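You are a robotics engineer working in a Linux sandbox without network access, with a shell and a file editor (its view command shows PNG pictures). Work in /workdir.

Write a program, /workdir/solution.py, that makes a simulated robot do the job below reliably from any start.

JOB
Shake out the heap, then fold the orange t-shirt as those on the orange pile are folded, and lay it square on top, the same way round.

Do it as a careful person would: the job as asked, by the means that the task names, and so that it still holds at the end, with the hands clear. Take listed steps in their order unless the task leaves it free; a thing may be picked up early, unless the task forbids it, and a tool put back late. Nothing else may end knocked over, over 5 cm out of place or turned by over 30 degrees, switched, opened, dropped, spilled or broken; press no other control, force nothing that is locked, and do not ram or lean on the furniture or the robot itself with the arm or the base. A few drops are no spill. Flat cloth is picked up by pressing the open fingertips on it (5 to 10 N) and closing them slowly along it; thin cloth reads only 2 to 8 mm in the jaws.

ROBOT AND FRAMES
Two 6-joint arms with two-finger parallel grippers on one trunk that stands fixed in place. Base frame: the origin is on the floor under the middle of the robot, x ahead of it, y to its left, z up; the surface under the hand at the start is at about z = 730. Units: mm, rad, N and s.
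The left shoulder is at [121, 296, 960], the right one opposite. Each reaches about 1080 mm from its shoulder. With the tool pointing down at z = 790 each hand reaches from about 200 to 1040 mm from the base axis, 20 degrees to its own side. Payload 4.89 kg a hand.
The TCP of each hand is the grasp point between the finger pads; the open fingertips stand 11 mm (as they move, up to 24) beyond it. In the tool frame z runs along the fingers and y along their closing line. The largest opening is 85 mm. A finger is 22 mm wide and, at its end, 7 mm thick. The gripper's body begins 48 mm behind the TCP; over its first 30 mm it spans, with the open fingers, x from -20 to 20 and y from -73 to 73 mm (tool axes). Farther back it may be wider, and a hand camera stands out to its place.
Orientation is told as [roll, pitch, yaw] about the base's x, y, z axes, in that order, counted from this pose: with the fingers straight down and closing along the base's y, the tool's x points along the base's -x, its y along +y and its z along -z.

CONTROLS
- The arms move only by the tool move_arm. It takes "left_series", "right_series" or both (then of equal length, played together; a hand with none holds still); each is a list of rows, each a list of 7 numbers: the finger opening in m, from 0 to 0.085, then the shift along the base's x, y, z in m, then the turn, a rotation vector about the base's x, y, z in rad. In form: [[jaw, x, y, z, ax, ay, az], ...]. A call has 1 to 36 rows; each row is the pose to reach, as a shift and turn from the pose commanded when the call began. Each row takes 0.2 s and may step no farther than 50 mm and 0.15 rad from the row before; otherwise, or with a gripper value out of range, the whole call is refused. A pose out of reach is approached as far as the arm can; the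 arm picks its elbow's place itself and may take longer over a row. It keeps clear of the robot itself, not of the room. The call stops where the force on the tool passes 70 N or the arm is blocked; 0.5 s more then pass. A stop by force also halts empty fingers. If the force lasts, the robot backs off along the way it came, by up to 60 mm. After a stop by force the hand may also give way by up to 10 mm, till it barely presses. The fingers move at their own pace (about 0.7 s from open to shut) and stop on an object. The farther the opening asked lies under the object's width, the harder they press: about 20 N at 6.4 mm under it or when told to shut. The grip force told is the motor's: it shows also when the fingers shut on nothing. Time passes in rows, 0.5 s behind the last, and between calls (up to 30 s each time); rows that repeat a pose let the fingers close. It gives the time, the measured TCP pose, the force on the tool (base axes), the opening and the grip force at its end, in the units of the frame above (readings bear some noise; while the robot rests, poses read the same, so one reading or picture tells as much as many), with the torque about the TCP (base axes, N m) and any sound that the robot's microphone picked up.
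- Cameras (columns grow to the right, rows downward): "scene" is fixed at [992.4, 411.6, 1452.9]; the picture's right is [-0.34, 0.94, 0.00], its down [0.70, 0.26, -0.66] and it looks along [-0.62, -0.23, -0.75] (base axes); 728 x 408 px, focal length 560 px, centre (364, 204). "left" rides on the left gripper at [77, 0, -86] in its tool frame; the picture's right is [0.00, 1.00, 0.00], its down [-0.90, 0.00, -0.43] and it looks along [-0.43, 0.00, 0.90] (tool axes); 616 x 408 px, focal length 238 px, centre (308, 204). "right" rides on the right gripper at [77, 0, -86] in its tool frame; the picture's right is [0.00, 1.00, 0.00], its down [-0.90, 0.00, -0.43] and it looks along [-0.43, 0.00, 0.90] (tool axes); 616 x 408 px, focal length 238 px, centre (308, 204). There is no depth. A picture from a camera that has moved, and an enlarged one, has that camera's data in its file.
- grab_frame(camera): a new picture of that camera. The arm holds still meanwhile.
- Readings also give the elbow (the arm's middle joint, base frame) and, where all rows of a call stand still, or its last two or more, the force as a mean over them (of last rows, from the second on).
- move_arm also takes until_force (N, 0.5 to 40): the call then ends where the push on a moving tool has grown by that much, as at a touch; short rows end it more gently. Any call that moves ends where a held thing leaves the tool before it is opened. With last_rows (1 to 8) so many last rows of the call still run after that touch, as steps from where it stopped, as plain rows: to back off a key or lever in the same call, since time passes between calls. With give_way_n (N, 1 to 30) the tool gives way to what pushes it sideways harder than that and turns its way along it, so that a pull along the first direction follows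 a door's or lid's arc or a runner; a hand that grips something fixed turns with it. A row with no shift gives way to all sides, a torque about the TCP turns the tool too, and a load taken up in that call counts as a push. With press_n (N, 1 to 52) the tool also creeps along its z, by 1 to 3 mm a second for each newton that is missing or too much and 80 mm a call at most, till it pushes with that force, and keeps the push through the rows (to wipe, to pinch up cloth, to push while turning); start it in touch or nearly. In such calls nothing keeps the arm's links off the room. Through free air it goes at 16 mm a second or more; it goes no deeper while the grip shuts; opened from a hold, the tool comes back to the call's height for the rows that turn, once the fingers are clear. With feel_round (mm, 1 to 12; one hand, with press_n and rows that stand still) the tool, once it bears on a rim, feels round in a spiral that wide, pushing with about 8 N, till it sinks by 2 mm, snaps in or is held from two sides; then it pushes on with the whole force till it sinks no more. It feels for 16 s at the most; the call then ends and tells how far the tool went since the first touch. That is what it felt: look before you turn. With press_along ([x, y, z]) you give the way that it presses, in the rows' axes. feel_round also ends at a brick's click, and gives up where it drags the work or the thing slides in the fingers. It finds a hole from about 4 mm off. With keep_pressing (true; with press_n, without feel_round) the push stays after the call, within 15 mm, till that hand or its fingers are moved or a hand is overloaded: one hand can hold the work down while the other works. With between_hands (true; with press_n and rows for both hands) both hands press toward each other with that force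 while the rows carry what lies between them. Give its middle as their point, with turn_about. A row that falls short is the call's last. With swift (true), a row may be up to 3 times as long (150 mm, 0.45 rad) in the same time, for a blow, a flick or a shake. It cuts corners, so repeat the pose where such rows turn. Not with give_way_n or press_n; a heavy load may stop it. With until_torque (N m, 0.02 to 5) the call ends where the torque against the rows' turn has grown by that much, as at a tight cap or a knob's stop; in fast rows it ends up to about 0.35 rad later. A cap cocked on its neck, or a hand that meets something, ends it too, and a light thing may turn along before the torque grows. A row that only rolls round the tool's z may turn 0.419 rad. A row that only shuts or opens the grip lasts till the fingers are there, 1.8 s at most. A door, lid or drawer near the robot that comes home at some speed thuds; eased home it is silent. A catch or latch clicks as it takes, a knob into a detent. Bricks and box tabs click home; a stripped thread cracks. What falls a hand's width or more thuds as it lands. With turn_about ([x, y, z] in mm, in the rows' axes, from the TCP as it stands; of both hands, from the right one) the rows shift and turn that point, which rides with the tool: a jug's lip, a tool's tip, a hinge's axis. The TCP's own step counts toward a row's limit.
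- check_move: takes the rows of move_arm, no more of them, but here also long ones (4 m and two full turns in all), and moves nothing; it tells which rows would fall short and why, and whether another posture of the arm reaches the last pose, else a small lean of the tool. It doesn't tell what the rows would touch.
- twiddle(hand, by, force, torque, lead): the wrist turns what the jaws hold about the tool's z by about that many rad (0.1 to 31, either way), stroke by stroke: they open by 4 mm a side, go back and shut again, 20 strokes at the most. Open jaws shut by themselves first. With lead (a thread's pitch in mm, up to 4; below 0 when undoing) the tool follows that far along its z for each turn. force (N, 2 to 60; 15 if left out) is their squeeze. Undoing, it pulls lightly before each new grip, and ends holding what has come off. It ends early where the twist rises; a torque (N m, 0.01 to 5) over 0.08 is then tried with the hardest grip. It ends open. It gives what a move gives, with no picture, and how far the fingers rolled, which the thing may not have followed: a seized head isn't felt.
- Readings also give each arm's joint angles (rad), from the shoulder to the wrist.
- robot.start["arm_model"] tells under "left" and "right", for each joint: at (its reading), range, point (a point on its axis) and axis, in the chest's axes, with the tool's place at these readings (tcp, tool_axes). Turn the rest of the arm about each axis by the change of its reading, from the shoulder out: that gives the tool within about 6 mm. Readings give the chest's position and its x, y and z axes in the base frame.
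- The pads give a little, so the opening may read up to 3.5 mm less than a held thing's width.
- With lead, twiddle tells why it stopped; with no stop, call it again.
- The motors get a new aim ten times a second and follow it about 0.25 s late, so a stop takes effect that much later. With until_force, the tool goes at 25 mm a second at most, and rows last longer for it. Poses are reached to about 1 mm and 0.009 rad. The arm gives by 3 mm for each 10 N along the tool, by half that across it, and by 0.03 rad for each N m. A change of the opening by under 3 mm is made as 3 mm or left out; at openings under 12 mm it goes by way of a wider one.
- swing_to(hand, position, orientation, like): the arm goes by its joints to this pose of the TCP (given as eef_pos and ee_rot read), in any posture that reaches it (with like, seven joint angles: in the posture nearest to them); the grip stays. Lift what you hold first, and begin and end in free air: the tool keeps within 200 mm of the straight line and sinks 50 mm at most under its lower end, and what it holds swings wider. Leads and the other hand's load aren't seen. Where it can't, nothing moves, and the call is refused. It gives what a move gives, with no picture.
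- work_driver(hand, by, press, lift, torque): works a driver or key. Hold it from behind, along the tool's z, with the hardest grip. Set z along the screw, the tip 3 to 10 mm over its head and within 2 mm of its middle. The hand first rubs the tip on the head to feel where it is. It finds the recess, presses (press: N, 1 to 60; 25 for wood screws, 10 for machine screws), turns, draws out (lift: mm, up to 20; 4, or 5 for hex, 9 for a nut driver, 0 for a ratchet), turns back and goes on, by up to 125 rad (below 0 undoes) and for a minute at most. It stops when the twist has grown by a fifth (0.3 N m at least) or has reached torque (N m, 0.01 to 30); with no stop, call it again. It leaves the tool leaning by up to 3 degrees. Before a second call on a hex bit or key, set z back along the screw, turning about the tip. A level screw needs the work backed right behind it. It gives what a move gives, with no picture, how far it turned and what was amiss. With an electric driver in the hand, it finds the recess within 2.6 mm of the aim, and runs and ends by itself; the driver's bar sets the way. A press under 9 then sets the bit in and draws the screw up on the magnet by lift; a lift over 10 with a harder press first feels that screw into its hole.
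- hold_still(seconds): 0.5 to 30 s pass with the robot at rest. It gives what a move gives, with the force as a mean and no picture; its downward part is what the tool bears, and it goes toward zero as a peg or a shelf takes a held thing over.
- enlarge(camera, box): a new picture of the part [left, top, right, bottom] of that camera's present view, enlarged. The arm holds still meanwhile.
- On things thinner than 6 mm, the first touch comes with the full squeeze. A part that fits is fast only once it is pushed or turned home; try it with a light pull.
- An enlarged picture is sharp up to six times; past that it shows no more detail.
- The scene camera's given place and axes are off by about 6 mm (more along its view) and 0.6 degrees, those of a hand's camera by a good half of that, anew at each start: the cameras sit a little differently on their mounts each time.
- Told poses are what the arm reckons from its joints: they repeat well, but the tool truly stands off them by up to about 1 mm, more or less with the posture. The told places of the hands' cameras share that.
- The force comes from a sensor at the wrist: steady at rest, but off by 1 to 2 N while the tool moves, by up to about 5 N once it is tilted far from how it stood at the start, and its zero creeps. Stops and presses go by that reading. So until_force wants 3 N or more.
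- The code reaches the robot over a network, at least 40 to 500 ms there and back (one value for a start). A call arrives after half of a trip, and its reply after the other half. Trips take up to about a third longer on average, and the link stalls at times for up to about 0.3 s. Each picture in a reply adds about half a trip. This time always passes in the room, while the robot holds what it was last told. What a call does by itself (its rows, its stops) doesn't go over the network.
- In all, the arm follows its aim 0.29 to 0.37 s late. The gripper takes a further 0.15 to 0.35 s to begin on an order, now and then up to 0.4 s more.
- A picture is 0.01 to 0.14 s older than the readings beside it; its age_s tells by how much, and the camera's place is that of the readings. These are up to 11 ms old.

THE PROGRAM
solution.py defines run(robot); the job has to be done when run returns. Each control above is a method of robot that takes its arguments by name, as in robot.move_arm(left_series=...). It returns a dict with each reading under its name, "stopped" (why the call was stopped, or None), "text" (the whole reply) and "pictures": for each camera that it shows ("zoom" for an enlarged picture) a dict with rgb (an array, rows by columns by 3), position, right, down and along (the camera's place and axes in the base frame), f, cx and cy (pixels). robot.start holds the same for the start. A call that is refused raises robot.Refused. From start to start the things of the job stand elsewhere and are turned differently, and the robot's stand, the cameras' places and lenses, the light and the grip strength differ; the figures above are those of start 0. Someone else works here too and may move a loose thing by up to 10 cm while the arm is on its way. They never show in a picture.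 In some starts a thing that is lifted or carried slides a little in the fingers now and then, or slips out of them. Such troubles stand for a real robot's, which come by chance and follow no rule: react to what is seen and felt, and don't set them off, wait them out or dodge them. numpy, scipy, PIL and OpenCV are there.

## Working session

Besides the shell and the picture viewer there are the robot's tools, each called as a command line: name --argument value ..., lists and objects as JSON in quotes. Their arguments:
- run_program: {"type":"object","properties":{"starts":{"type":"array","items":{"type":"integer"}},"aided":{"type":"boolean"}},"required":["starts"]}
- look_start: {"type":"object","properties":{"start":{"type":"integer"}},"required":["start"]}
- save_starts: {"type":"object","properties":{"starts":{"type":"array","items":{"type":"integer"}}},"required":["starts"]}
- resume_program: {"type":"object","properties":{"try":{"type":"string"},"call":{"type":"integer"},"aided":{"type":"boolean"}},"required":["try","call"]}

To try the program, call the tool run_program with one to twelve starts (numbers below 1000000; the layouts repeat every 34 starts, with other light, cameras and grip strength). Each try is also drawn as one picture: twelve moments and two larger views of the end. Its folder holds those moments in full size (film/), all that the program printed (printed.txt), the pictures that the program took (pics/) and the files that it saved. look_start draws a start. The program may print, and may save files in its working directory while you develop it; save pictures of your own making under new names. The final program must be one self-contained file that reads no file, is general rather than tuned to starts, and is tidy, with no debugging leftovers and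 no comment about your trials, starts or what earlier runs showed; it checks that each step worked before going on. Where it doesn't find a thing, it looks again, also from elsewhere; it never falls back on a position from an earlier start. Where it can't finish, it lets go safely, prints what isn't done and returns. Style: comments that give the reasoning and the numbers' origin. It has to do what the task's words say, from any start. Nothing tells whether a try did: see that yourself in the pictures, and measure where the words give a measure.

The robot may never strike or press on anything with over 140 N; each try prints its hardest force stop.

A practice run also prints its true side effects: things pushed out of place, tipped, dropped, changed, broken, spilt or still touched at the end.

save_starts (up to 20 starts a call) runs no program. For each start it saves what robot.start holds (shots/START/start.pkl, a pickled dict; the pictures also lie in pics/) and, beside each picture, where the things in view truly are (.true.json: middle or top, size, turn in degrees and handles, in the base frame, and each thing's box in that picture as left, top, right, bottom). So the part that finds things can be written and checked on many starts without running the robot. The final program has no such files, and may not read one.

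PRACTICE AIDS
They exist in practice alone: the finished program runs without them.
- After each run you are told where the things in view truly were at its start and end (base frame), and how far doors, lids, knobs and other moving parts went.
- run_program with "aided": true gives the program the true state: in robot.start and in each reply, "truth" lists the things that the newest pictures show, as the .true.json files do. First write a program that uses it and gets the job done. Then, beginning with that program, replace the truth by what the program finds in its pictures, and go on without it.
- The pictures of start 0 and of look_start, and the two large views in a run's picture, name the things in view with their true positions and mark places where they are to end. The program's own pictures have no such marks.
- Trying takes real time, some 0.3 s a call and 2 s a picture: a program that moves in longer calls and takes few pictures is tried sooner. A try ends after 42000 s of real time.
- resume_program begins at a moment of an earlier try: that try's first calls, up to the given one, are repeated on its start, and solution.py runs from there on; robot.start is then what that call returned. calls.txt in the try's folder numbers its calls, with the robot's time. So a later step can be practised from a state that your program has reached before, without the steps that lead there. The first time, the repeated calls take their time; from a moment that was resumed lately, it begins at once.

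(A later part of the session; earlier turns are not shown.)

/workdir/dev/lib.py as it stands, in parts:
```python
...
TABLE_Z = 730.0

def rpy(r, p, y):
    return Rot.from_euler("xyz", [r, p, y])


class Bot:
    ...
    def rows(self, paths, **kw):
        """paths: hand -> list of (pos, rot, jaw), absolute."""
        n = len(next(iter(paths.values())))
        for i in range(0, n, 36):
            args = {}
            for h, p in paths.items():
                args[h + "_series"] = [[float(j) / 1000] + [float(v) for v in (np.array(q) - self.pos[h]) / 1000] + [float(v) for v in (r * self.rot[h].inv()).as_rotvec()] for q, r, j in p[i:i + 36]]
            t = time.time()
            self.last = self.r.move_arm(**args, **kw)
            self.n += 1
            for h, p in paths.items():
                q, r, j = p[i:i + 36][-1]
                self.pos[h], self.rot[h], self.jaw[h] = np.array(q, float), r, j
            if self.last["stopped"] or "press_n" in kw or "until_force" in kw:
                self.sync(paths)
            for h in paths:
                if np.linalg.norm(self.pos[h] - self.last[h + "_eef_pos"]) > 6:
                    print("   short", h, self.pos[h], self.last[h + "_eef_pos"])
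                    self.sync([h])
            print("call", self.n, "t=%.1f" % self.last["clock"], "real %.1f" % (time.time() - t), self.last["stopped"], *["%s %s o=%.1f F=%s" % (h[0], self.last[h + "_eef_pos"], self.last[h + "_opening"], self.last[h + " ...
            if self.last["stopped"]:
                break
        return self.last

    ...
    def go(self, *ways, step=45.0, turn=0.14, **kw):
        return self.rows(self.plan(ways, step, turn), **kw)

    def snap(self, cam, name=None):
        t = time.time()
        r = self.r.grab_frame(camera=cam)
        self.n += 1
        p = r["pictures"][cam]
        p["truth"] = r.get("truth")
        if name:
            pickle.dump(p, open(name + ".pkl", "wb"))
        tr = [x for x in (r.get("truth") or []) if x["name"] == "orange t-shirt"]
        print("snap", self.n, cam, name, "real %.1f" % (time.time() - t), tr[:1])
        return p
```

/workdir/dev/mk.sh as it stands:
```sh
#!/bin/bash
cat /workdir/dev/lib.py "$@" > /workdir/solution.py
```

run_program --starts '[1,2,6,7,11,12,13,17,25,28,32,33]' --aided true

```text
start 1: the program ran to its end; ended at 2 s after 4 calls; force stops 0; side effects: none; picture: runs/004_start1/film.png
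truly, at the start (base frame, mm): orange t-shirt middle [650.0, 403.0, 764.0], its own corners (two of the hem, then the upper outer ends) [[720.0, 410.0, 732.0], [663.0, 399.0, 731.0], [616.0, 499.0, 731.0], [702.0, 326.0, 731.0]], the middle of its top edge [560.0, 425.0, 732.0], 20% lying open; folded orange t-shirt middle [606.0, 75.0, 761.0], turned -84.0 degrees; folded orange t-shirt middle [618.0, 83.0, 740.0], turned -87.0 degrees; round brush middle [392.0, 777.0, 781.0], turned -115.0 degrees; rod oil bottle middle [413.0, 822.0, 786.0], turned -115.0 degrees; sheet cleaner bottle middle [436.0, 871.0, 789.0], turned -115.0 degrees; caddy middle [425.0, 847.0, 746.0], turned -115.0 degrees; glue stick middle [458.0, 918.0, 778.0], turned -115.0 degrees
truly, at the end (base frame, mm): orange t-shirt middle [650.0, 403.0, 764.0], its own corners (two of the hem, then the upper outer ends) [[720.0, 410.0, 732.0], [663.0, 399.0, 731.0], [616.0, 499.0, 731.0], [702.0, 326.0, 731.0]], the middle of its top edge [560.0, 425.0, 732.0], 20% lying open; folded orange t-shirt middle [606.0, 75.0, 761.0], turned -84.0 degrees; folded orange t-shirt middle [618.0, 83.0, 740.0], turned -87.0 degrees
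wall 1798602779.6573305
call 1 t=1.9 real 3.8 None l [480.1, 399.7, 1250.1] o=0.0 F=[0.5, -0.1, -0.1] r [560.1, -0.4, 1050.8] o=0.0 F=[0.3, 0.3, 0.1] []
snap 2 right pile real 1.0 [{'name': 'orange t-shirt', 'centre': [650.0, 403.0, 764.0], 'corners': [[557.0, 465.0, 758.0], [628.0, 314.0, 737.0], [753.0, 382.0, 742.0], [612.0, 512.0, 738.0]], 'top_z': 848.0, 'own_corners': [[720.0, 410.0, 732.0], [663.0, 399.0, 731.0], [616.0, 499.0, 731.0], [702.0, 326.0, 731.0]], 'lies_open': 0.2, 'neck': [560.0, 425.0, 732.0]}]
snap 3 left over real 1.3 [{'name': 'orange t-shirt', 'centre': [650.0, 403.0, 764.0], 'corners': [[557.0, 465.0, 758.0], [628.0, 314.0, 737.0], [753.0, 382.0, 742.0], [612.0, 512.0, 738.0]], 'top_z': 848.0, 'own_corners': [[720.0, 410.0, 732.0], [663.0, 399.0, 731.0], [616.0, 499.0, 731.0], [702.0, 326.0, 731.0]], 'lies_open': 0.2, 'neck': [560.0, 425.0, 732.0]}]
{'position': array([ 411.2,  399.4, 1343.4]), 'right': array([-0.0015,  1.    , -0.0021]), 'down': array([0.9405, 0.0021, 0.34  ]), 'along': array([ 0.34  , -0.0015, -0.9405]), 'f': 359.8, 'cx': 308.0, 'cy': 278.0, 'age_s': 0.026, 'rgb': (408, 616, 3)}
wall 1798602786.8134134

start 2: the program ran to its end; ended at 2 s after 4 calls; force stops 0; side effects: none; picture: runs/004_start2/film.png
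truly, at the start (base frame, mm): orange t-shirt middle [650.0, 402.0, 764.0], its own corners (two of the hem, then the upper outer ends) [[720.0, 410.0, 732.0], [663.0, 399.0, 731.0], [616.0, 499.0, 731.0], [702.0, 326.0, 731.0]], the middle of its top edge [560.0, 425.0, 732.0], 20% lying open; folded orange t-shirt middle [586.0, 78.0, 761.0], turned -85.0 degrees; folded orange t-shirt middle [598.0, 86.0, 740.0], turned -88.0 degrees; round brush middle [475.0, 715.0, 781.0], turned -79.0 degrees; rod oil bottle middle [466.0, 764.0, 786.0], turned -79.0 degrees; sheet cleaner bottle middle [456.0, 817.0, 789.0], turned -79.0 degrees
truly, at the end (base frame, mm): orange t-shirt middle [650.0, 402.0, 764.0], its own corners (two of the hem, then the upper outer ends) [[720.0, 410.0, 732.0], [663.0, 399.0, 731.0], [616.0, 499.0, 731.0], [702.0, 326.0, 731.0]], the middle of its top edge [560.0, 425.0, 732.0], 20% lying open; folded orange t-shirt middle [586.0, 78.0, 761.0], turned -85.0 degrees; folded orange t-shirt middle [598.0, 86.0, 740.0], turned -88.0 degrees
wall 1798602779.6706321
call 1 t=1.8 real 6.0 None l [480.0, 400.1, 1249.5] o=0.0 F=[0.0, 0.6, 0.1] r [560.3, 0.0, 1049.8] o=0.0 F=[0.1, 1.2, -0.6] []
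snap 2 right pile real 1.1 [{'name': 'orange t-shirt', 'centre': [650.0, 402.0, 764.0], 'corners': [[557.0, 465.0, 758.0], [628.0, 313.0, 737.0], [753.0, 382.0, 742.0], [612.0, 512.0, 738.0]], 'top_z': 848.0, 'own_corners': [[720.0, 410.0, 732.0], [663.0, 399.0, 731.0], [616.0, 499.0, 731.0], [702.0, 326.0, 731.0]], 'lies_open': 0.2, 'neck': [560.0, 425.0, 732.0]}]
snap 3 left over real 1.3 [{'name': 'orange t-shirt', 'centre': [650.0, 402.0, 764.0], 'corners': [[557.0, 465.0, 758.0], [628.0, 313.0, 737.0], [753.0, 382.0, 742.0], [612.0, 512.0, 738.0]], 'top_z': 848.0, 'own_corners': [[720.0, 410.0, 732.0], [663.0, 399.0, 731.0], [616.0, 499.0, 731.0], [702.0, 326.0, 731.0]], 'lies_open': 0.2, 'neck': [560.0, 425.0, 732.0]}]
{'position': array([ 412. ,  400.5, 1343.4]), 'right': array([-5.e-04,  1.e+00, -2.e-04]), 'down': array([9.426e-01, 5.000e-04, 3.340e-01]), 'along': array([ 3.340e-01, -1.000e-04, -9.426e-01]), 'f': 359.8, 'cx': 308.0, 'cy': 278.0, 'age_s': 0.026, 'rgb': (408, 616, 3)}
wall 1798602789.0069115

start 6: the program ran to its end; ended at 3 s after 4 calls; force stops 0; side effects: none; picture: runs/004_start6/film.png
truly, at the start (base frame, mm): orange t-shirt middle [708.0, 326.0, 763.0], its own corners (two of the hem, then the upper outer ends) [[713.0, 370.0, 731.0], [719.0, 315.0, 732.0], [714.0, 210.0, 731.0], [645.0, 353.0, 733.0]], the middle of its top edge [711.0, 293.0, 782.0], 18% lying open; folded orange t-shirt middle [638.0, -53.0, 761.0], turned -100.0 degrees; folded orange t-shirt middle [648.0, -56.0, 740.0], turned -103.0 degrees; round brush middle [423.0, 562.0, 781.0], turned -94.0 degrees; rod oil bottle middle [426.0, 612.0, 786.0], turned -94.0 degrees; sheet cleaner bottle middle [430.0, 666.0, 789.0], turned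 -94.0 degrees; glue stick middle [434.0, 718.0, 778.0], turned -94.0 degrees; caddy middle [429.0, 640.0, 746.0], turned -94.0 degrees
truly, at the end (base frame, mm): orange t-shirt middle [708.0, 326.0, 763.0], its own corners (two of the hem, then the upper outer ends) [[713.0, 370.0, 731.0], [719.0, 315.0, 732.0], [714.0, 210.0, 731.0], [645.0, 353.0, 733.0]], the middle of its top edge [711.0, 293.0, 782.0], 18% lying open; folded orange t-shirt middle [638.0, -53.0, 761.0], turned -100.0 degrees; folded orange t-shirt middle [648.0, -56.0, 740.0], turned -103.0 degrees
wall 1798602770.1269662
call 1 t=2.1 real 4.3 None l [479.6, 399.8, 1249.6] o=0.0 F=[0.1, 0.4, -0.6] r [559.7, -0.3, 1050.3] o=0.0 F=[-0.2, 0.3, -0.7] []
snap 2 right pile real 1.2 [{'name': 'orange t-shirt', 'centre': [708.0, 326.0, 763.0], 'corners': [[610.0, 362.0, 747.0], [717.0, 199.0, 747.0], [804.0, 288.0, 732.0], [729.0, 420.0, 739.0]], 'top_z': 844.0, 'own_corners': [[713.0, 370.0, 731.0], [719.0, 315.0, 732.0], [714.0, 210.0, 731.0], [645.0, 353.0, 733.0]], 'lies_open': 0.18, 'neck': [711.0, 293.0, 782.0]}]
snap 3 left over real 1.2 [{'name': 'orange t-shirt', 'centre': [708.0, 326.0, 763.0], 'corners': [[610.0, 362.0, 747.0], [717.0, 199.0, 747.0], [804.0, 288.0, 732.0], [729.0, 420.0, 739.0]], 'top_z': 844.0, 'own_corners': [[713.0, 370.0, 731.0], [719.0, 315.0, 732.0], [714.0, 210.0, 731.0], [645.0, 353.0, 733.0]], 'lies_open': 0.18, 'neck': [711.0, 293.0, 782.0]}]
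{'position': array([ 410.2,  399.5, 1343.1]), 'right': array([-1.3e-03,  1.0e+00,  1.0e-04]), 'down': array([0.9398, 0.0012, 0.3418]), 'along': array([ 3.418e-01,  6.000e-04, -9.398e-01]), 'f': 359.8, 'cx': 308.0, 'cy': 278.0, 'age_s': 0.029, 'rgb': (408, 616, 3)}
wall 1798602778.2798595

start 7: the program ran to its end; ended at 3 s after 4 calls; force stops 0; side effects: none; picture: runs/004_start7/film.png
truly, at the start (base frame, mm): orange t-shirt middle [650.0, 302.0, 764.0], its own corners (two of the hem, then the upper outer ends) [[720.0, 310.0, 732.0], [663.0, 299.0, 731.0], [616.0, 399.0, 731.0], [702.0, 226.0, 731.0]], the middle of its top edge [560.0, 325.0, 732.0], 20% lying open; round brush middle [452.0, 652.0, 781.0], turned -78.0 degrees; folded orange t-shirt middle [605.0, -8.0, 761.0], turned -88.0 degrees; rod oil bottle middle [442.0, 700.0, 786.0], turned -78.0 degrees; folded orange t-shirt middle [615.0, -3.0, 740.0], turned -91.0 degrees; sheet cleaner bottle middle [430.0, 753.0, 789.0], turned -78.0 degrees; caddy middle [436.0, 728.0, 746.0], turned -78.0 degrees; glue stick middle [419.0, 804.0, 778.0], turned -78.0 degrees
truly, at the end (base frame, mm): orange t-shirt middle [650.0, 302.0, 764.0], its own corners (two of the hem, then the upper outer ends) [[720.0, 310.0, 732.0], [663.0, 299.0, 731.0], [616.0, 399.0, 731.0], [702.0, 226.0, 731.0]], the middle of its top edge [560.0, 325.0, 732.0], 20% lying open; folded orange t-shirt middle [605.0, -8.0, 761.0], turned -88.0 degrees; folded orange t-shirt middle [615.0, -3.0, 740.0], turned -91.0 degrees
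wall 1798602780.3035254
call 1 t=2.0 real 5.7 None l [479.2, 399.8, 1249.9] o=0.0 F=[-0.4, 0.3, 0.2] r [560.0, -0.1, 1050.3] o=0.0 F=[-0.5, 0.2, -0.5] []
snap 2 right pile real 1.8 [{'name': 'orange t-shirt', 'centre': [650.0, 302.0, 764.0], 'corners': [[557.0, 365.0, 758.0], [628.0, 213.0, 737.0], [753.0, 282.0, 742.0], [612.0, 412.0, 738.0]], 'top_z': 848.0, 'own_corners': [[720.0, 310.0, 732.0], [663.0, 299.0, 731.0], [616.0, 399.0, 731.0], [702.0, 226.0, 731.0]], 'lies_open': 0.2, 'neck': [560.0, 325.0, 732.0]}]
snap 3 left over real 1.9 [{'name': 'orange t-shirt', 'centre': [650.0, 302.0, 764.0], 'corners': [[557.0, 365.0, 758.0], [628.0, 213.0, 737.0], [753.0, 282.0, 742.0], [612.0, 412.0, 738.0]], 'top_z': 848.0, 'own_corners': [[720.0, 310.0, 732.0], [663.0, 299.0, 731.0], [616.0, 399.0, 731.0], [702.0, 226.0, 731.0]], 'lies_open': 0.2, 'neck': [560.0, 325.0, 732.0]}]
{'position': array([ 412.2,  398.7, 1343.6]), 'right': array([-0.0015,  1.    , -0.0015]), 'down': array([0.9411, 0.0019, 0.3379]), 'along': array([ 3.379e-01, -9.000e-04, -9.411e-01]), 'f': 359.8, 'cx': 308.0, 'cy': 278.0, 'age_s': 0.02, 'rgb': (408, 616, 3)}
wall 1798602791.5341847

start 11: the program ran to its end; ended at 4 s after 4 calls; force stops 0; side effects: none; picture: runs/004_start11/film.png
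truly, at the start (base frame, mm): orange t-shirt middle [752.0, 394.0, 763.0], its own corners (two of the hem, then the upper outer ends) [[747.0, 350.0, 731.0], [741.0, 405.0, 732.0], [746.0, 510.0, 731.0], [815.0, 367.0, 733.0]], the middle of its top edge [749.0, 427.0, 782.0], 18% lying open; folded orange t-shirt middle [682.0, 11.0, 761.0], turned -68.0 degrees; round brush middle [591.0, 745.0, 781.0], turned -102.0 degrees; folded orange t-shirt middle [690.0, 19.0, 740.0], turned -70.0 degrees; rod oil bottle middle [602.0, 794.0, 786.0], turned -102.0 degrees; sheet cleaner bottle middle [613.0, 847.0, 789.0], turned -102.0 degrees; caddy middle [608.0, 822.0, 746.0], turned -102.0 degrees; glue stick middle [624.0, 898.0, 778.0], turned -102.0 degrees
truly, at the end (base frame, mm): orange t-shirt middle [752.0, 394.0, 763.0], its own corners (two of the hem, then the upper outer ends) [[747.0, 350.0, 731.0], [741.0, 405.0, 732.0], [746.0, 510.0, 731.0], [815.0, 367.0, 733.0]], the middle of its top edge [749.0, 427.0, 782.0], 18% lying open; folded orange t-shirt middle [682.0, 11.0, 761.0], turned -68.0 degrees; folded orange t-shirt middle [690.0, 19.0, 740.0], turned -70.0 degrees
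wall 1798602728.9062328
call 1 t=2.2 real 7.1 None l [480.0, 400.0, 1249.9] o=0.0 F=[0.1, 0.4, -0.3] r [560.4, 0.4, 1049.7] o=0.0 F=[1.8, -0.3, -0.5] []
snap 2 right pile real 2.1 [{'name': 'orange t-shirt', 'centre': [752.0, 394.0, 763.0], 'corners': [[656.0, 432.0, 732.0], [731.0, 300.0, 739.0], [850.0, 358.0, 747.0], [743.0, 521.0, 747.0]], 'top_z': 844.0, 'own_corners': [[747.0, 350.0, 731.0], [741.0, 405.0, 732.0], [746.0, 510.0, 731.0], [815.0, 367.0, 733.0]], 'lies_open': 0.18, 'neck': [749.0, 427.0, 782.0]}]
snap 3 left over real 3.9 [{'name': 'orange t-shirt', 'centre': [752.0, 394.0, 763.0], 'corners': [[656.0, 432.0, 732.0], [731.0, 300.0, 739.0], [850.0, 358.0, 747.0], [743.0, 521.0, 747.0]], 'top_z': 844.0, 'own_corners': [[747.0, 350.0, 731.0], [741.0, 405.0, 732.0], [746.0, 510.0, 731.0], [815.0, 367.0, 733.0]], 'lies_open': 0.18, 'neck': [749.0, 427.0, 782.0]}]
{'position': array([ 411.1,  400.6, 1343. ]), 'right': array([2.1e-03, 1.0e+00, 7.0e-04]), 'down': array([ 0.9399, -0.0023,  0.3415]), 'along': array([ 3.415e-01, -1.000e-04, -9.399e-01]), 'f': 359.8, 'cx': 308.0, 'cy': 278.0, 'age_s': 0.065, 'rgb': (408, 616, 3)}
wall 1798602744.8657012

start 12: the program ran to its end; ended at 3 s after 4 calls; force stops 0; side effects: none; picture: runs/004_start12/film.png
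truly, at the start (base frame, mm): orange t-shirt middle [708.0, 326.0, 763.0], its own corners (two of the hem, then the upper outer ends) [[713.0, 370.0, 731.0], [719.0, 315.0, 732.0], [714.0, 210.0, 731.0], [645.0, 353.0, 733.0]], the middle of its top edge [711.0, 293.0, 782.0], 18% lying open; folded orange t-shirt middle [641.0, -6.0, 761.0], turned -70.0 degrees; round brush middle [420.0, 588.0, 781.0], turned -93.0 degrees; folded orange t-shirt middle [649.0, 3.0, 740.0], turned -73.0 degrees; rod oil bottle middle [422.0, 638.0, 786.0], turned -93.0 degrees; sheet cleaner bottle middle [425.0, 692.0, 789.0], turned -93.0 degrees; caddy middle [424.0, 666.0, 746.0], turned -93.0 degrees; glue stick middle [427.0, 744.0, 778.0], turned -93.0 degrees
truly, at the end (base frame, mm): orange t-shirt middle [708.0, 326.0, 763.0], its own corners (two of the hem, then the upper outer ends) [[713.0, 370.0, 731.0], [719.0, 315.0, 732.0], [714.0, 210.0, 731.0], [645.0, 353.0, 733.0]], the middle of its top edge [711.0, 293.0, 782.0], 18% lying open; folded orange t-shirt middle [641.0, -6.0, 761.0], turned -70.0 degrees; folded orange t-shirt middle [649.0, 3.0, 740.0], turned -73.0 degrees
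wall 1798602728.9852898
call 1 t=2.1 real 6.3 None l [479.7, 399.9, 1250.1] o=0.0 F=[0.1, 1.1, -0.4] r [560.4, -0.1, 1049.7] o=0.0 F=[-0.8, 0.2, 0.0] []
snap 2 right pile real 1.6 [{'name': 'orange t-shirt', 'centre': [708.0, 326.0, 763.0], 'corners': [[610.0, 362.0, 747.0], [717.0, 199.0, 747.0], [804.0, 288.0, 732.0], [729.0, 420.0, 739.0]], 'top_z': 844.0, 'own_corners': [[713.0, 370.0, 731.0], [719.0, 315.0, 732.0], [714.0, 210.0, 731.0], [645.0, 353.0, 733.0]], 'lies_open': 0.18, 'neck': [711.0, 293.0, 782.0]}]
snap 3 left over real 2.5 [{'name': 'orange t-shirt', 'centre': [708.0, 326.0, 763.0], 'corners': [[610.0, 362.0, 747.0], [717.0, 199.0, 747.0], [804.0, 288.0, 732.0], [729.0, 420.0, 739.0]], 'top_z': 844.0, 'own_corners': [[713.0, 370.0, 731.0], [719.0, 315.0, 732.0], [714.0, 210.0, 731.0], [645.0, 353.0, 733.0]], 'lies_open': 0.18, 'neck': [711.0, 293.0, 782.0]}]
{'position': array([ 411.6,  398.9, 1343.6]), 'right': array([-0.0037,  1.    , -0.0036]), 'down': array([0.941 , 0.0046, 0.3382]), 'along': array([ 0.3382, -0.0022, -0.941 ]), 'f': 359.8, 'cx': 308.0, 'cy': 278.0, 'age_s': 0.121, 'rgb': (408, 616, 3)}
wall 1798602742.2619333

start 13: the program ran to its end; ended at 3 s after 4 calls; force stops 0; side effects: none; picture: runs/004_start13/film.png
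truly, at the start (base frame, mm): orange t-shirt middle [652.0, 394.0, 763.0], its own corners (two of the hem, then the upper outer ends) [[647.0, 350.0, 731.0], [641.0, 405.0, 732.0], [646.0, 510.0, 731.0], [715.0, 367.0, 733.0]], the middle of its top edge [649.0, 427.0, 782.0], 18% lying open; folded orange t-shirt middle [581.0, 57.0, 761.0], turned -100.0 degrees; folded orange t-shirt middle [591.0, 54.0, 740.0], turned -102.0 degrees; round brush middle [514.0, 725.0, 781.0], turned -88.0 degrees; rod oil bottle middle [512.0, 775.0, 786.0], turned -88.0 degrees; sheet cleaner bottle middle [510.0, 829.0, 789.0], turned -88.0 degrees; caddy middle [511.0, 803.0, 746.0], turned -88.0 degrees
truly, at the end (base frame, mm): orange t-shirt middle [652.0, 394.0, 763.0], its own corners (two of the hem, then the upper outer ends) [[647.0, 350.0, 731.0], [641.0, 405.0, 732.0], [646.0, 510.0, 731.0], [715.0, 367.0, 733.0]], the middle of its top edge [649.0, 427.0, 782.0], 18% lying open; folded orange t-shirt middle [581.0, 57.0, 761.0], turned -100.0 degrees; folded orange t-shirt middle [591.0, 54.0, 740.0], turned -102.0 degrees
wall 1798602731.073828
call 1 t=2.0 real 6.3 None l [479.7, 400.0, 1250.0] o=0.0 F=[-0.1, 0.4, -0.2] r [559.6, -0.3, 1050.0] o=0.0 F=[0.5, 0.7, 0.4] []
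snap 2 right pile real 2.1 [{'name': 'orange t-shirt', 'centre': [652.0, 394.0, 763.0], 'corners': [[556.0, 432.0, 732.0], [631.0, 300.0, 739.0], [750.0, 358.0, 747.0], [643.0, 521.0, 747.0]], 'top_z': 844.0, 'own_corners': [[647.0, 350.0, 731.0], [641.0, 405.0, 732.0], [646.0, 510.0, 731.0], [715.0, 367.0, 733.0]], 'lies_open': 0.18, 'neck': [649.0, 427.0, 782.0]}]
snap 3 left over real 2.5 [{'name': 'orange t-shirt', 'centre': [652.0, 394.0, 763.0], 'corners': [[556.0, 432.0, 732.0], [631.0, 300.0, 739.0], [750.0, 358.0, 747.0], [643.0, 521.0, 747.0]], 'top_z': 844.0, 'own_corners': [[647.0, 350.0, 731.0], [641.0, 405.0, 732.0], [646.0, 510.0, 731.0], [715.0, 367.0, 733.0]], 'lies_open': 0.18, 'neck': [649.0, 427.0, 782.0]}]
{'position': array([ 412. ,  400.9, 1342.9]), 'right': array([-0.0013,  1.    ,  0.    ]), 'down': array([0.9409, 0.0012, 0.3386]), 'along': array([ 3.386e-01,  5.000e-04, -9.409e-01]), 'f': 359.8, 'cx': 308.0, 'cy': 278.0, 'age_s': 0.101, 'rgb': (408, 616, 3)}
wall 1798602744.5903244

start 17: the program ran to its end; ended at 3 s after 4 calls; force stops 0; side effects: none; picture: runs/004_start17/film.png
truly, at the start (base frame, mm): orange t-shirt middle [658.0, 426.0, 763.0], its own corners (two of the hem, then the upper outer ends) [[663.0, 470.0, 731.0], [669.0, 415.0, 732.0], [664.0, 310.0, 731.0], [595.0, 453.0, 733.0]], the middle of its top edge [661.0, 393.0, 782.0], 18% lying open; folded orange t-shirt middle [591.0, 60.0, 761.0], turned -69.0 degrees; folded orange t-shirt middle [599.0, 69.0, 740.0], turned -72.0 degrees; round brush middle [509.0, 807.0, 781.0], turned -62.0 degrees
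truly, at the end (base frame, mm): orange t-shirt middle [658.0, 426.0, 763.0], its own corners (two of the hem, then the upper outer ends) [[663.0, 470.0, 731.0], [669.0, 415.0, 732.0], [664.0, 310.0, 731.0], [595.0, 453.0, 733.0]], the middle of its top edge [661.0, 393.0, 782.0], 18% lying open; folded orange t-shirt middle [591.0, 60.0, 761.0], turned -69.0 degrees; folded orange t-shirt middle [599.0, 69.0, 740.0], turned -72.0 degrees
wall 1798602769.9214373
call 1 t=2.1 real 4.7 None l [479.9, 399.5, 1250.1] o=0.0 F=[0.4, -0.1, 0.1] r [560.3, -0.2, 1050.2] o=0.0 F=[0.1, -0.5, 0.6] []
snap 2 right pile real 1.4 [{'name': 'orange t-shirt', 'centre': [658.0, 426.0, 763.0], 'corners': [[560.0, 462.0, 747.0], [667.0, 299.0, 747.0], [754.0, 388.0, 732.0], [679.0, 520.0, 739.0]], 'top_z': 844.0, 'own_corners': [[663.0, 470.0, 731.0], [669.0, 415.0, 732.0], [664.0, 310.0, 731.0], [595.0, 453.0, 733.0]], 'lies_open': 0.18, 'neck': [661.0, 393.0, 782.0]}]
snap 3 left over real 1.8 [{'name': 'orange t-shirt', 'centre': [658.0, 426.0, 763.0], 'corners': [[560.0, 462.0, 747.0], [667.0, 299.0, 747.0], [754.0, 388.0, 732.0], [679.0, 520.0, 739.0]], 'top_z': 844.0, 'own_corners': [[663.0, 470.0, 731.0], [669.0, 415.0, 732.0], [664.0, 310.0, 731.0], [595.0, 453.0, 733.0]], 'lies_open': 0.18, 'neck': [661.0, 393.0, 782.0]}]
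{'position': array([ 411.8,  400.6, 1343.6]), 'right': array([-2.e-03,  1.e+00, -2.e-04]), 'down': array([0.942 , 0.0019, 0.3357]), 'along': array([ 3.357e-01,  6.000e-04, -9.420e-01]), 'f': 359.8, 'cx': 308.0, 'cy': 278.0, 'age_s': 0.024, 'rgb': (408, 616, 3)}
wall 1798602779.508166

start 25: the program ran to its end; ended at 3 s after 4 calls; force stops 0; side effects: none; picture: runs/004_start25/film.png
truly, at the start (base frame, mm): orange t-shirt middle [750.0, 302.0, 764.0], its own corners (two of the hem, then the upper outer ends) [[820.0, 310.0, 732.0], [763.0, 299.0, 731.0], [716.0, 399.0, 731.0], [802.0, 226.0, 731.0]], the middle of its top edge [660.0, 325.0, 732.0], 20% lying open; round brush middle [576.0, 699.0, 781.0], turned -58.0 degrees; rod oil bottle middle [549.0, 741.0, 786.0], turned -58.0 degrees; folded orange t-shirt middle [662.0, -84.0, 761.0], turned -105.0 degrees; sheet cleaner bottle middle [520.0, 787.0, 789.0], turned -58.0 degrees; folded orange t-shirt middle [671.0, -84.0, 740.0], turned -107.0 degrees; caddy middle [534.0, 765.0, 746.0], turned -58.0 degrees; glue stick middle [493.0, 831.0, 778.0], turned -58.0 degrees
truly, at the end (base frame, mm): orange t-shirt middle [750.0, 302.0, 764.0], its own corners (two of the hem, then the upper outer ends) [[820.0, 310.0, 732.0], [763.0, 299.0, 731.0], [716.0, 399.0, 731.0], [802.0, 226.0, 731.0]], the middle of its top edge [660.0, 325.0, 732.0], 20% lying open; folded orange t-shirt middle [662.0, -84.0, 761.0], turned -105.0 degrees; folded orange t-shirt middle [671.0, -84.0, 740.0], turned -107.0 degrees
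wall 1798602732.4352143
call 1 t=2.1 real 7.1 None l [480.0, 399.8, 1249.4] o=0.0 F=[-0.1, 0.0, -0.3] r [560.3, 0.4, 1049.6] o=0.0 F=[-0.2, -0.6, -0.6] []
snap 2 right pile real 2.2 [{'name': 'orange t-shirt', 'centre': [750.0, 302.0, 764.0], 'corners': [[657.0, 365.0, 758.0], [728.0, 213.0, 737.0], [853.0, 282.0, 742.0], [712.0, 412.0, 738.0]], 'top_z': 848.0, 'own_corners': [[820.0, 310.0, 732.0], [763.0, 299.0, 731.0], [716.0, 399.0, 731.0], [802.0, 226.0, 731.0]], 'lies_open': 0.2, 'neck': [660.0, 325.0, 732.0]}]
snap 3 left over real 1.7 [{'name': 'orange t-shirt', 'centre': [750.0, 302.0, 764.0], 'corners': [[657.0, 365.0, 758.0], [728.0, 213.0, 737.0], [853.0, 282.0, 742.0], [712.0, 412.0, 738.0]], 'top_z': 848.0, 'own_corners': [[820.0, 310.0, 732.0], [763.0, 299.0, 731.0], [716.0, 399.0, 731.0], [802.0, 226.0, 731.0]], 'lies_open': 0.2, 'neck': [660.0, 325.0, 732.0]}]
{'position': array([ 413.2,  400.3, 1343.2]), 'right': array([-2.0e-04,  1.0e+00, -2.1e-03]), 'down': array([9.407e-01, 9.000e-04, 3.391e-01]), 'along': array([ 0.3391, -0.0019, -0.9407]), 'f': 359.8, 'cx': 308.0, 'cy': 278.0, 'age_s': 0.039, 'rgb': (408, 616, 3)}
wall 1798602744.8143694

start 28: the program ran to its end; ended at 4 s after 4 calls; force stops 0; side effects: none; picture: runs/004_start28/film.png
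truly, at the start (base frame, mm): orange t-shirt middle [658.0, 376.0, 763.0], its own corners (two of the hem, then the upper outer ends) [[663.0, 420.0, 731.0], [669.0, 365.0, 732.0], [664.0, 260.0, 731.0], [595.0, 403.0, 733.0]], the middle of its top edge [661.0, 343.0, 782.0], 18% lying open; folded orange t-shirt middle [594.0, 69.0, 761.0], turned -66.0 degrees; folded orange t-shirt middle [601.0, 76.0, 740.0], turned -68.0 degrees; round brush middle [452.0, 769.0, 781.0], turned -100.0 degrees; rod oil bottle middle [461.0, 819.0, 786.0], turned -100.0 degrees; sheet cleaner bottle middle [470.0, 872.0, 789.0], turned -100.0 degrees; caddy middle [466.0, 846.0, 746.0], turned -100.0 degrees
truly, at the end (base frame, mm): orange t-shirt middle [658.0, 376.0, 763.0], its own corners (two of the hem, then the upper outer ends) [[663.0, 420.0, 731.0], [669.0, 365.0, 732.0], [664.0, 260.0, 731.0], [595.0, 403.0, 733.0]], the middle of its top edge [661.0, 343.0, 782.0], 18% lying open; folded orange t-shirt middle [594.0, 69.0, 761.0], turned -66.0 degrees; folded orange t-shirt middle [601.0, 76.0, 740.0], turned -68.0 degrees
wall 1798602728.887812
call 1 t=2.1 real 6.4 None l [479.3, 399.6, 1250.3] o=0.0 F=[0.4, -0.1, -0.2] r [559.9, -0.4, 1050.5] o=0.0 F=[-0.3, 0.4, 1.0] []
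snap 2 right pile real 2.9 [{'name': 'orange t-shirt', 'centre': [658.0, 376.0, 763.0], 'corners': [[560.0, 412.0, 747.0], [667.0, 249.0, 747.0], [754.0, 338.0, 732.0], [679.0, 470.0, 739.0]], 'top_z': 844.0, 'own_corners': [[663.0, 420.0, 731.0], [669.0, 365.0, 732.0], [664.0, 260.0, 731.0], [595.0, 403.0, 733.0]], 'lies_open': 0.18, 'neck': [661.0, 343.0, 782.0]}]
snap 3 left over real 4.9 [{'name': 'orange t-shirt', 'centre': [658.0, 376.0, 763.0], 'corners': [[560.0, 412.0, 747.0], [667.0, 249.0, 747.0], [754.0, 338.0, 732.0], [679.0, 470.0, 739.0]], 'top_z': 844.0, 'own_corners': [[663.0, 420.0, 731.0], [669.0, 365.0, 732.0], [664.0, 260.0, 731.0], [595.0, 403.0, 733.0]], 'lies_open': 0.18, 'neck': [661.0, 343.0, 782.0]}]
{'position': array([ 411.7,  398.8, 1343.3]), 'right': array([4.e-04, 1.e+00, 7.e-04]), 'down': array([ 9.405e-01, -6.000e-04,  3.397e-01]), 'along': array([ 3.397e-01,  5.000e-04, -9.405e-01]), 'f': 359.8, 'cx': 308.0, 'cy': 278.0, 'age_s': 0.039, 'rgb': (408, 616, 3)}
wall 1798602746.6039987

start 32: the program ran to its end; ended at 2 s after 4 calls; force stops 0; side effects: none; picture: runs/004_start32/film.png
truly, at the start (base frame, mm): orange t-shirt middle [652.0, 294.0, 763.0], its own corners (two of the hem, then the upper outer ends) [[647.0, 250.0, 731.0], [641.0, 305.0, 732.0], [646.0, 410.0, 731.0], [715.0, 267.0, 733.0]], the middle of its top edge [649.0, 327.0, 782.0], 18% lying open; folded orange t-shirt middle [571.0, -89.0, 761.0], turned -106.0 degrees; folded orange t-shirt middle [580.0, -88.0, 740.0], turned -108.0 degrees; round brush middle [518.0, 688.0, 781.0], turned -96.0 degrees; rod oil bottle middle [524.0, 738.0, 786.0], turned -96.0 degrees; sheet cleaner bottle middle [530.0, 791.0, 789.0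], turned -96.0 degrees; caddy middle [527.0, 766.0, 746.0], turned -96.0 degrees; glue stick middle [536.0, 843.0, 778.0], turned -96.0 degrees; tray middle [690.0, 790.0, 745.0], turned -90.0 degrees
truly, at the end (base frame, mm): orange t-shirt middle [652.0, 294.0, 763.0], its own corners (two of the hem, then the upper outer ends) [[647.0, 250.0, 731.0], [641.0, 305.0, 732.0], [646.0, 410.0, 731.0], [715.0, 267.0, 733.0]], the middle of its top edge [649.0, 327.0, 782.0], 18% lying open; folded orange t-shirt middle [571.0, -89.0, 761.0], turned -106.0 degrees; folded orange t-shirt middle [580.0, -88.0, 740.0], turned -108.0 degrees
wall 1798602770.9551055
call 1 t=2.0 real 5.8 None l [479.9, 400.3, 1250.1] o=0.0 F=[-0.5, -0.4, -0.9] r [560.2, -0.3, 1049.7] o=0.0 F=[-0.7, -0.3, 0.4] []
snap 2 right pile real 1.1 [{'name': 'orange t-shirt', 'centre': [652.0, 294.0, 763.0], 'corners': [[556.0, 332.0, 732.0], [631.0, 200.0, 739.0], [750.0, 258.0, 747.0], [643.0, 421.0, 747.0]], 'top_z': 844.0, 'own_corners': [[647.0, 250.0, 731.0], [641.0, 305.0, 732.0], [646.0, 410.0, 731.0], [715.0, 267.0, 733.0]], 'lies_open': 0.18, 'neck': [649.0, 327.0, 782.0]}]
snap 3 left over real 1.1 [{'name': 'orange t-shirt', 'centre': [652.0, 294.0, 763.0], 'corners': [[556.0, 332.0, 732.0], [631.0, 200.0, 739.0], [750.0, 258.0, 747.0], [643.0, 421.0, 747.0]], 'top_z': 844.0, 'own_corners': [[647.0, 250.0, 731.0], [641.0, 305.0, 732.0], [646.0, 410.0, 731.0], [715.0, 267.0, 733.0]], 'lies_open': 0.18, 'neck': [649.0, 327.0, 782.0]}]
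{'position': array([ 411.1,  401.1, 1343.6]), 'right': array([-5.0e-04,  1.0e+00, -3.7e-03]), 'down': array([0.9418, 0.0018, 0.3363]), 'along': array([ 0.3363, -0.0033, -0.9418]), 'f': 359.8, 'cx': 308.0, 'cy': 278.0, 'age_s': 0.023, 'rgb': (408, 616, 3)}
wall 1798602779.9719949

start 33: the program ran to its end; ended at 4 s after 4 calls; force stops 0; side effects: none; picture: runs/004_start33/film.png
truly, at the start (base frame, mm): orange t-shirt middle [651.0, 344.0, 763.0], its own corners (two of the hem, then the upper outer ends) [[647.0, 300.0, 731.0], [641.0, 355.0, 732.0], [646.0, 460.0, 731.0], [715.0, 317.0, 733.0]], the middle of its top edge [649.0, 377.0, 782.0], 18% lying open; round brush middle [486.0, 631.0, 781.0], turned -59.0 degrees; rod oil bottle middle [461.0, 674.0, 786.0], turned -59.0 degrees; folded orange t-shirt middle [600.0, 19.0, 761.0], turned -91.0 degrees; sheet cleaner bottle middle [433.0, 720.0, 789.0], turned -59.0 degrees; caddy middle [446.0, 698.0, 746.0], turned -59.0 degrees; folded orange t-shirt middle [610.0, 21.0, 740.0], turned -94.0 degrees; glue stick middle [406.0, 765.0, 778.0], turned -59.0 degrees
truly, at the end (base frame, mm): orange t-shirt middle [651.0, 344.0, 763.0], its own corners (two of the hem, then the upper outer ends) [[647.0, 300.0, 731.0], [641.0, 355.0, 732.0], [646.0, 460.0, 731.0], [715.0, 317.0, 733.0]], the middle of its top edge [649.0, 377.0, 782.0], 18% lying open; folded orange t-shirt middle [600.0, 19.0, 761.0], turned -91.0 degrees; folded orange t-shirt middle [610.0, 21.0, 740.0], turned -94.0 degrees
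wall 1798602731.1383038
call 1 t=2.1 real 6.5 None l [479.9, 400.3, 1249.9] o=0.0 F=[0.2, 0.6, -0.7] r [560.3, -0.4, 1050.4] o=0.0 F=[-1.0, 1.5, 1.6] []
snap 2 right pile real 2.3 [{'name': 'orange t-shirt', 'centre': [651.0, 344.0, 763.0], 'corners': [[556.0, 382.0, 732.0], [631.0, 250.0, 739.0], [750.0, 309.0, 747.0], [643.0, 471.0, 747.0]], 'top_z': 844.0, 'own_corners': [[647.0, 300.0, 731.0], [641.0, 355.0, 732.0], [646.0, 460.0, 731.0], [715.0, 317.0, 733.0]], 'lies_open': 0.18, 'neck': [649.0, 377.0, 782.0]}]
snap 3 left over real 3.3 [{'name': 'orange t-shirt', 'centre': [651.0, 344.0, 763.0], 'corners': [[556.0, 382.0, 732.0], [631.0, 250.0, 739.0], [750.0, 309.0, 747.0], [643.0, 471.0, 747.0]], 'top_z': 844.0, 'own_corners': [[647.0, 300.0, 731.0], [641.0, 355.0, 732.0], [646.0, 460.0, 731.0], [715.0, 317.0, 733.0]], 'lies_open': 0.18, 'neck': [649.0, 377.0, 782.0]}]
{'position': array([ 411.7,  401.2, 1343.7]), 'right': array([ 0.0018,  1.    , -0.0012]), 'down': array([ 0.9409, -0.0012,  0.3386]), 'along': array([ 0.3386, -0.0016, -0.9409]), 'f': 359.8, 'cx': 308.0, 'cy': 278.0, 'age_s': 0.043, 'rgb': (408, 616, 3)}
wall 1798602745.8631036
```

```bash
cd /workdir; for d in runs/*; do echo $d $(grep wall $d/printed.txt | cut -c12-20); done
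```

```text
runs/003_start0
runs/004_start1 2779.6573 2786.8134
runs/004_start11 2728.9062 2744.8657
runs/004_start12 2728.9852 2742.2619
runs/004_start13 2731.0738 2744.5903
runs/004_start17 2769.9214 2779.5081
runs/004_start2 2779.6706 2789.0069
runs/004_start25 2732.4352 2744.8143
runs/004_start28 2728.8878 2746.6039
runs/004_start32 2770.9551 2779.9719
runs/004_start33 2731.1383 2745.8631
runs/004_start6 2770.1269 2778.2798
runs/004_start7 2780.3035 2791.5341
```

```bash
cd /workdir; cat >> dev/lib.py <<'E'


def project(cam, P):
    d = np.asarray(P, float) - cam["position"]
    z = d @ cam["along"]
    return np.stack([cam["cx"] + cam["f"] * (d @ cam["right"]) / z - 0.5, cam["cy"] + cam["f"] * (d @ cam["down"]) / z - 0.5], -1)


def ray(cam, uv):
    uv = np.asarray(uv, float)
    return cam["along"] + ((uv[..., :1] + 0.5 - cam["cx"]) * cam["right"] + (uv[..., 1:] + 0.5 - cam["cy"]) * cam["down"]) / cam["f"]


def on_plane(cam, uv, z):
    d = ray(cam, uv)
    return cam["position"] + d * (z - cam["position"][2]) / d[..., 2:]


X0, X1, Y0, Y1, RES = 150.0, 1100.0, -320.0, 1060.0, 2.0


def topview(cam, z=TABLE_Z + 3, img=None, res=RES):
    """rows = x, columns = y"""
    x, y = np.meshgrid(np.arange(X0, X1, res), np.arange(Y0, Y1, res), indexing="ij")
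    uv = project(cam, np.stack([x, y, np.full_like(x, z)], -1)).astype(np.float32)
    return cv2.remap(cam["rgb"] if img is None else img, uv[..., 0], uv[..., 1], cv2.INTER_LINEAR)
E
cat > dev/v1.py <<'E'
import sys; sys.path.insert(0,'/workdir/dev')
from lib import *
ims=[]
for s in [1, 2, 6, 7, 11, 12, 13, 17, 25, 28, 32, 33]:
    c=pickle.load(open(f'runs/004_start{s}/over.pkl','rb'))
    t=topview(c,res=3.0)
    for x in range(200,1100,100): cv2.line(t,(0,int((x-X0)/3)),(8,int((x-X0)/3)),(255,255,0))
    cv2.circle(t,(int((-420-Y0)/3),int((60-X0)/3)),int(915/3),(0,255,255))
    cv2.circle(t,(int((-420-Y0)/3),int((60-X0)/3)),int(1050/3),(0,155,255))
    cv2.putText(t,str(s),(15,20),0,0.6,(255,255,0),2)
    ims.append(t)
Image.fromarray(np.vstack([np.hstack(ims[i:i+3]) for i in range(0,12,3)])).save('view/a.png')
E
python3 dev/v1.py
```

```text
(no output)
```

View /workdir/view/a.png

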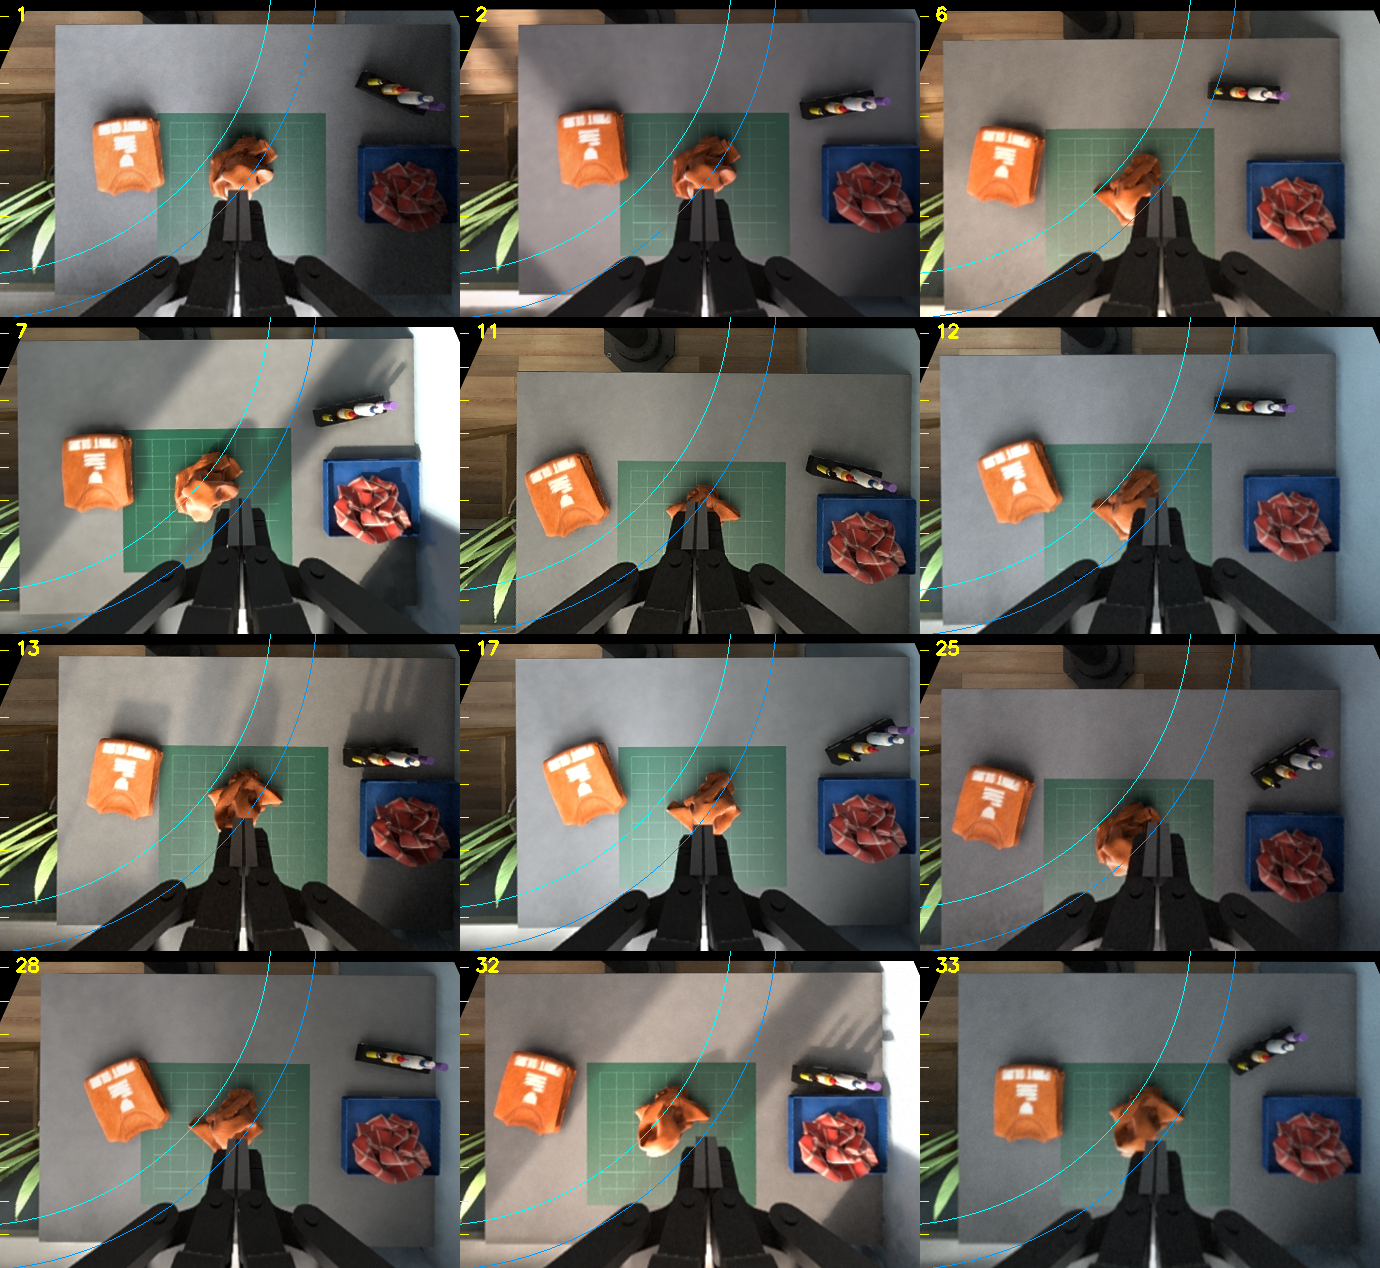

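```bash
cd /workdir; python3 - <<'E'
s=open('dev/lib.py').read()
s=s.replace('''def rpy(r''','''def log(*a):
    with open("log.txt", "a") as f:
        print(*a, file=f)


def rpy(r''',1)
s=s.replace('print("   short"','log("   short"').replace('print("call"','log("call"').replace('print("snap"','log("snap"')
s=s.replace('''tr[:1])''','''[(x["own_corners"], x["neck"], x["lies_open"]) for x in tr[:1]])''')
s=s.replace(''', list(self.last.get("pictures", {})))''',''')''')
s+='''

def orange(rgb):
    f = cv2.GaussianBlur(rgb, (0, 0), 0.8).astype(np.float32)
    r, g, b = f[..., 0], f[..., 1], f[..., 2]
    return (r > 28) & (r - b > 0.42 * r) & (g - b > 0.10 * (r - b)) & (r - g > 0.2 * (r - b))


def xy(rc):
    return np.array([X0, Y0]) + RES * np.asarray(rc, float)


def rc(p):
    return (np.asarray(p, float)[..., :2] - np.array([X0, Y0])) / RES


def tip_ext(jaw):
    return 24.0 - 13.0 * (jaw / 85.0) ** 2.2


def tool(yaw, tilt=0.0):
    """yaw about z, then leaning so that the fingers point toward the yaw's heading (tilt > 0)"""
    return Rot.from_euler("z", yaw) * Rot.from_euler("y", -tilt)


def wrap(a, period=2 * math.pi):
    return (a + period / 2) % period - period / 2
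'''
open('dev/lib.py','w').write(s)
E
cat > dev/e3.py <<'E'
from scipy import ndimage as ndi

def shirt_mask(cam, pile, z=738):
    m = topview(cam, z, orange(cam["rgb"]).astype(np.uint8) * 255) > 127
    x, y = np.meshgrid(np.arange(X0, X1, RES), np.arange(Y0, Y1, RES), indexing="ij")
    m &= (x > pile["x0"] + 5) & (x < pile["x0"] + 790) & (y > pile["yc"] - 480) & (y < pile["yc"] + 340)
    a = math.radians(pile["yaw"])
    u = (x - pile["c"][0]) * math.cos(a) + (y - pile["c"][1]) * math.sin(a)
    v = -(x - pile["c"][0]) * math.sin(a) + (y - pile["c"][1]) * math.cos(a)
    m &= ~((abs(u) < 125) & (abs(v) < 145))
    m = ndi.binary_opening(m, iterations=1)
    lab, n = ndi.label(m)
    return ndi.binary_fill_holes(lab == 1 + np.argmax(ndi.sum(m, lab, range(1, n + 1))))

def pinch(b, spec, jaw=40, force=7):
    """spec: hand -> (xy, rot)"""
    def at(h, up):
        p, r = spec[h]
        z = r.apply([0, 0, -1.0])
        return np.array([p[0], p[1], TABLE_Z + up]) - z * tip_ext(jaw)
    b.go({h: (at(h, 110), spec[h][1], jaw) for h in spec}, {h: (at(h, 30),) for h in spec}, {h: (at(h, 8),) for h in spec}, step=110, turn=0.35, swift=True)
    paths = {h: [] for h in spec}
    for j in [jaw] * 4 + [jaw * 0.5, 0]:
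        for h in spec:
            paths[h].append((b.pos[h], b.rot[h], j))
    b.rows(paths, press_n=force)

def run(robot):
    b = Bot(robot)
    var = int(round(robot.start["left_eef_pos"][0] * 10)) % 2
    T = robot.start["truth"]
    top = max([t for t in T if t["name"].startswith("folded")], key=lambda t: t["centre"][2])
    heap = [t for t in T if t["name"] == "orange t-shirt"][0]
    x0 = 220 + 50 * round((heap["centre"][0] - 655) / 50)
    pile = dict(c=top["centre"], yaw=top["yaw"], x0=x0, yc=heap["centre"][1])
    lane = max(top["centre"][1] + 330, heap["centre"][1] - 40)
    log("variant", var, pile, lane)
    LOOK = ([x0 + 450, lane, 1230], rpy(0, 0.44, 0), 85)
    RLOOK = ([x0 + 200, -20, 1150], tool(1.2, 0.35), 85)
    b.go({"left": LOOK, "right": RLOOK}, step=110, turn=0.35, swift=True)
    ref = None
    for k in range(4):
        cam = b.snap("left", "top%d" % k)
        m = shirt_mask(cam, pile)
        P = xy(np.argwhere(m))
        c = P.mean(0)
        if k == 3:
            break
        tip = P[np.argmax(np.linalg.norm(P - (c if ref is None else ref), axis=1))]
        near = P[np.linalg.norm(P - tip, axis=1) < 45].mean(0)
        out = (tip - near) / np.linalg.norm(tip - near)
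        g = tip - out * (18 if var == 0 else 10)
        yaw = wrap(math.atan2(out[1], out[0]) + (0 if var == 0 else math.pi / 2), math.pi)
        log("tip", tip, out, "area", m.sum() * RES ** 2)
        pinch(b, {"left": (g, tool(yaw))})
        p = b.pos["left"]
        hi = np.array([x0 + 170, lane, 1420])
        b.go({"left": (p + [0, 0, 60],), "step": 35}, {"left": ([(c[0] + hi[0]) / 2, lane, 1100], tool(0))}, {"left": (hi,)}, {"n": 2},
             {"left": (hi - [0, 0, 140],), "step": 140}, {"left": (hi,), "step": 140}, {"left": (hi - [0, 0, 140],), "step": 140}, {"left": (hi,), "step": 140}, {"n": 3}, step=90, turn=0.35, swift=True)
        b.snap("right", "hang%d" % k)
        b.snap("left", "hangl%d" % k)
        end = np.array([min(x0 + 740, 940), lane, 765])
        b.go({"left": (hi + [0, 0, -80],)}, {"left": (end,)}, step=70, swift=True)
        b.go({"left": (None, None, 60)}, {"left": (end + [0, 0, 80], None, 85)}, {"left": LOOK}, step=110, turn=0.35, swift=True)
        ref = end[:2]
E
dev/mk.sh dev/e3.py; python3 - <<'E'
import pickle
for s in [0,1,3,5,7,8,9,10,4,2]:
    d=pickle.load(open(f'/workdir/shots/{s}/start.pkl','rb')); print(s,int(round(d["left_eef_pos"][0] * 10)) % 2)
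E
```

```text
0 0
1 1
3 0
5 0
7 1
8 1
9 1
10 1
4 1
2 1
```

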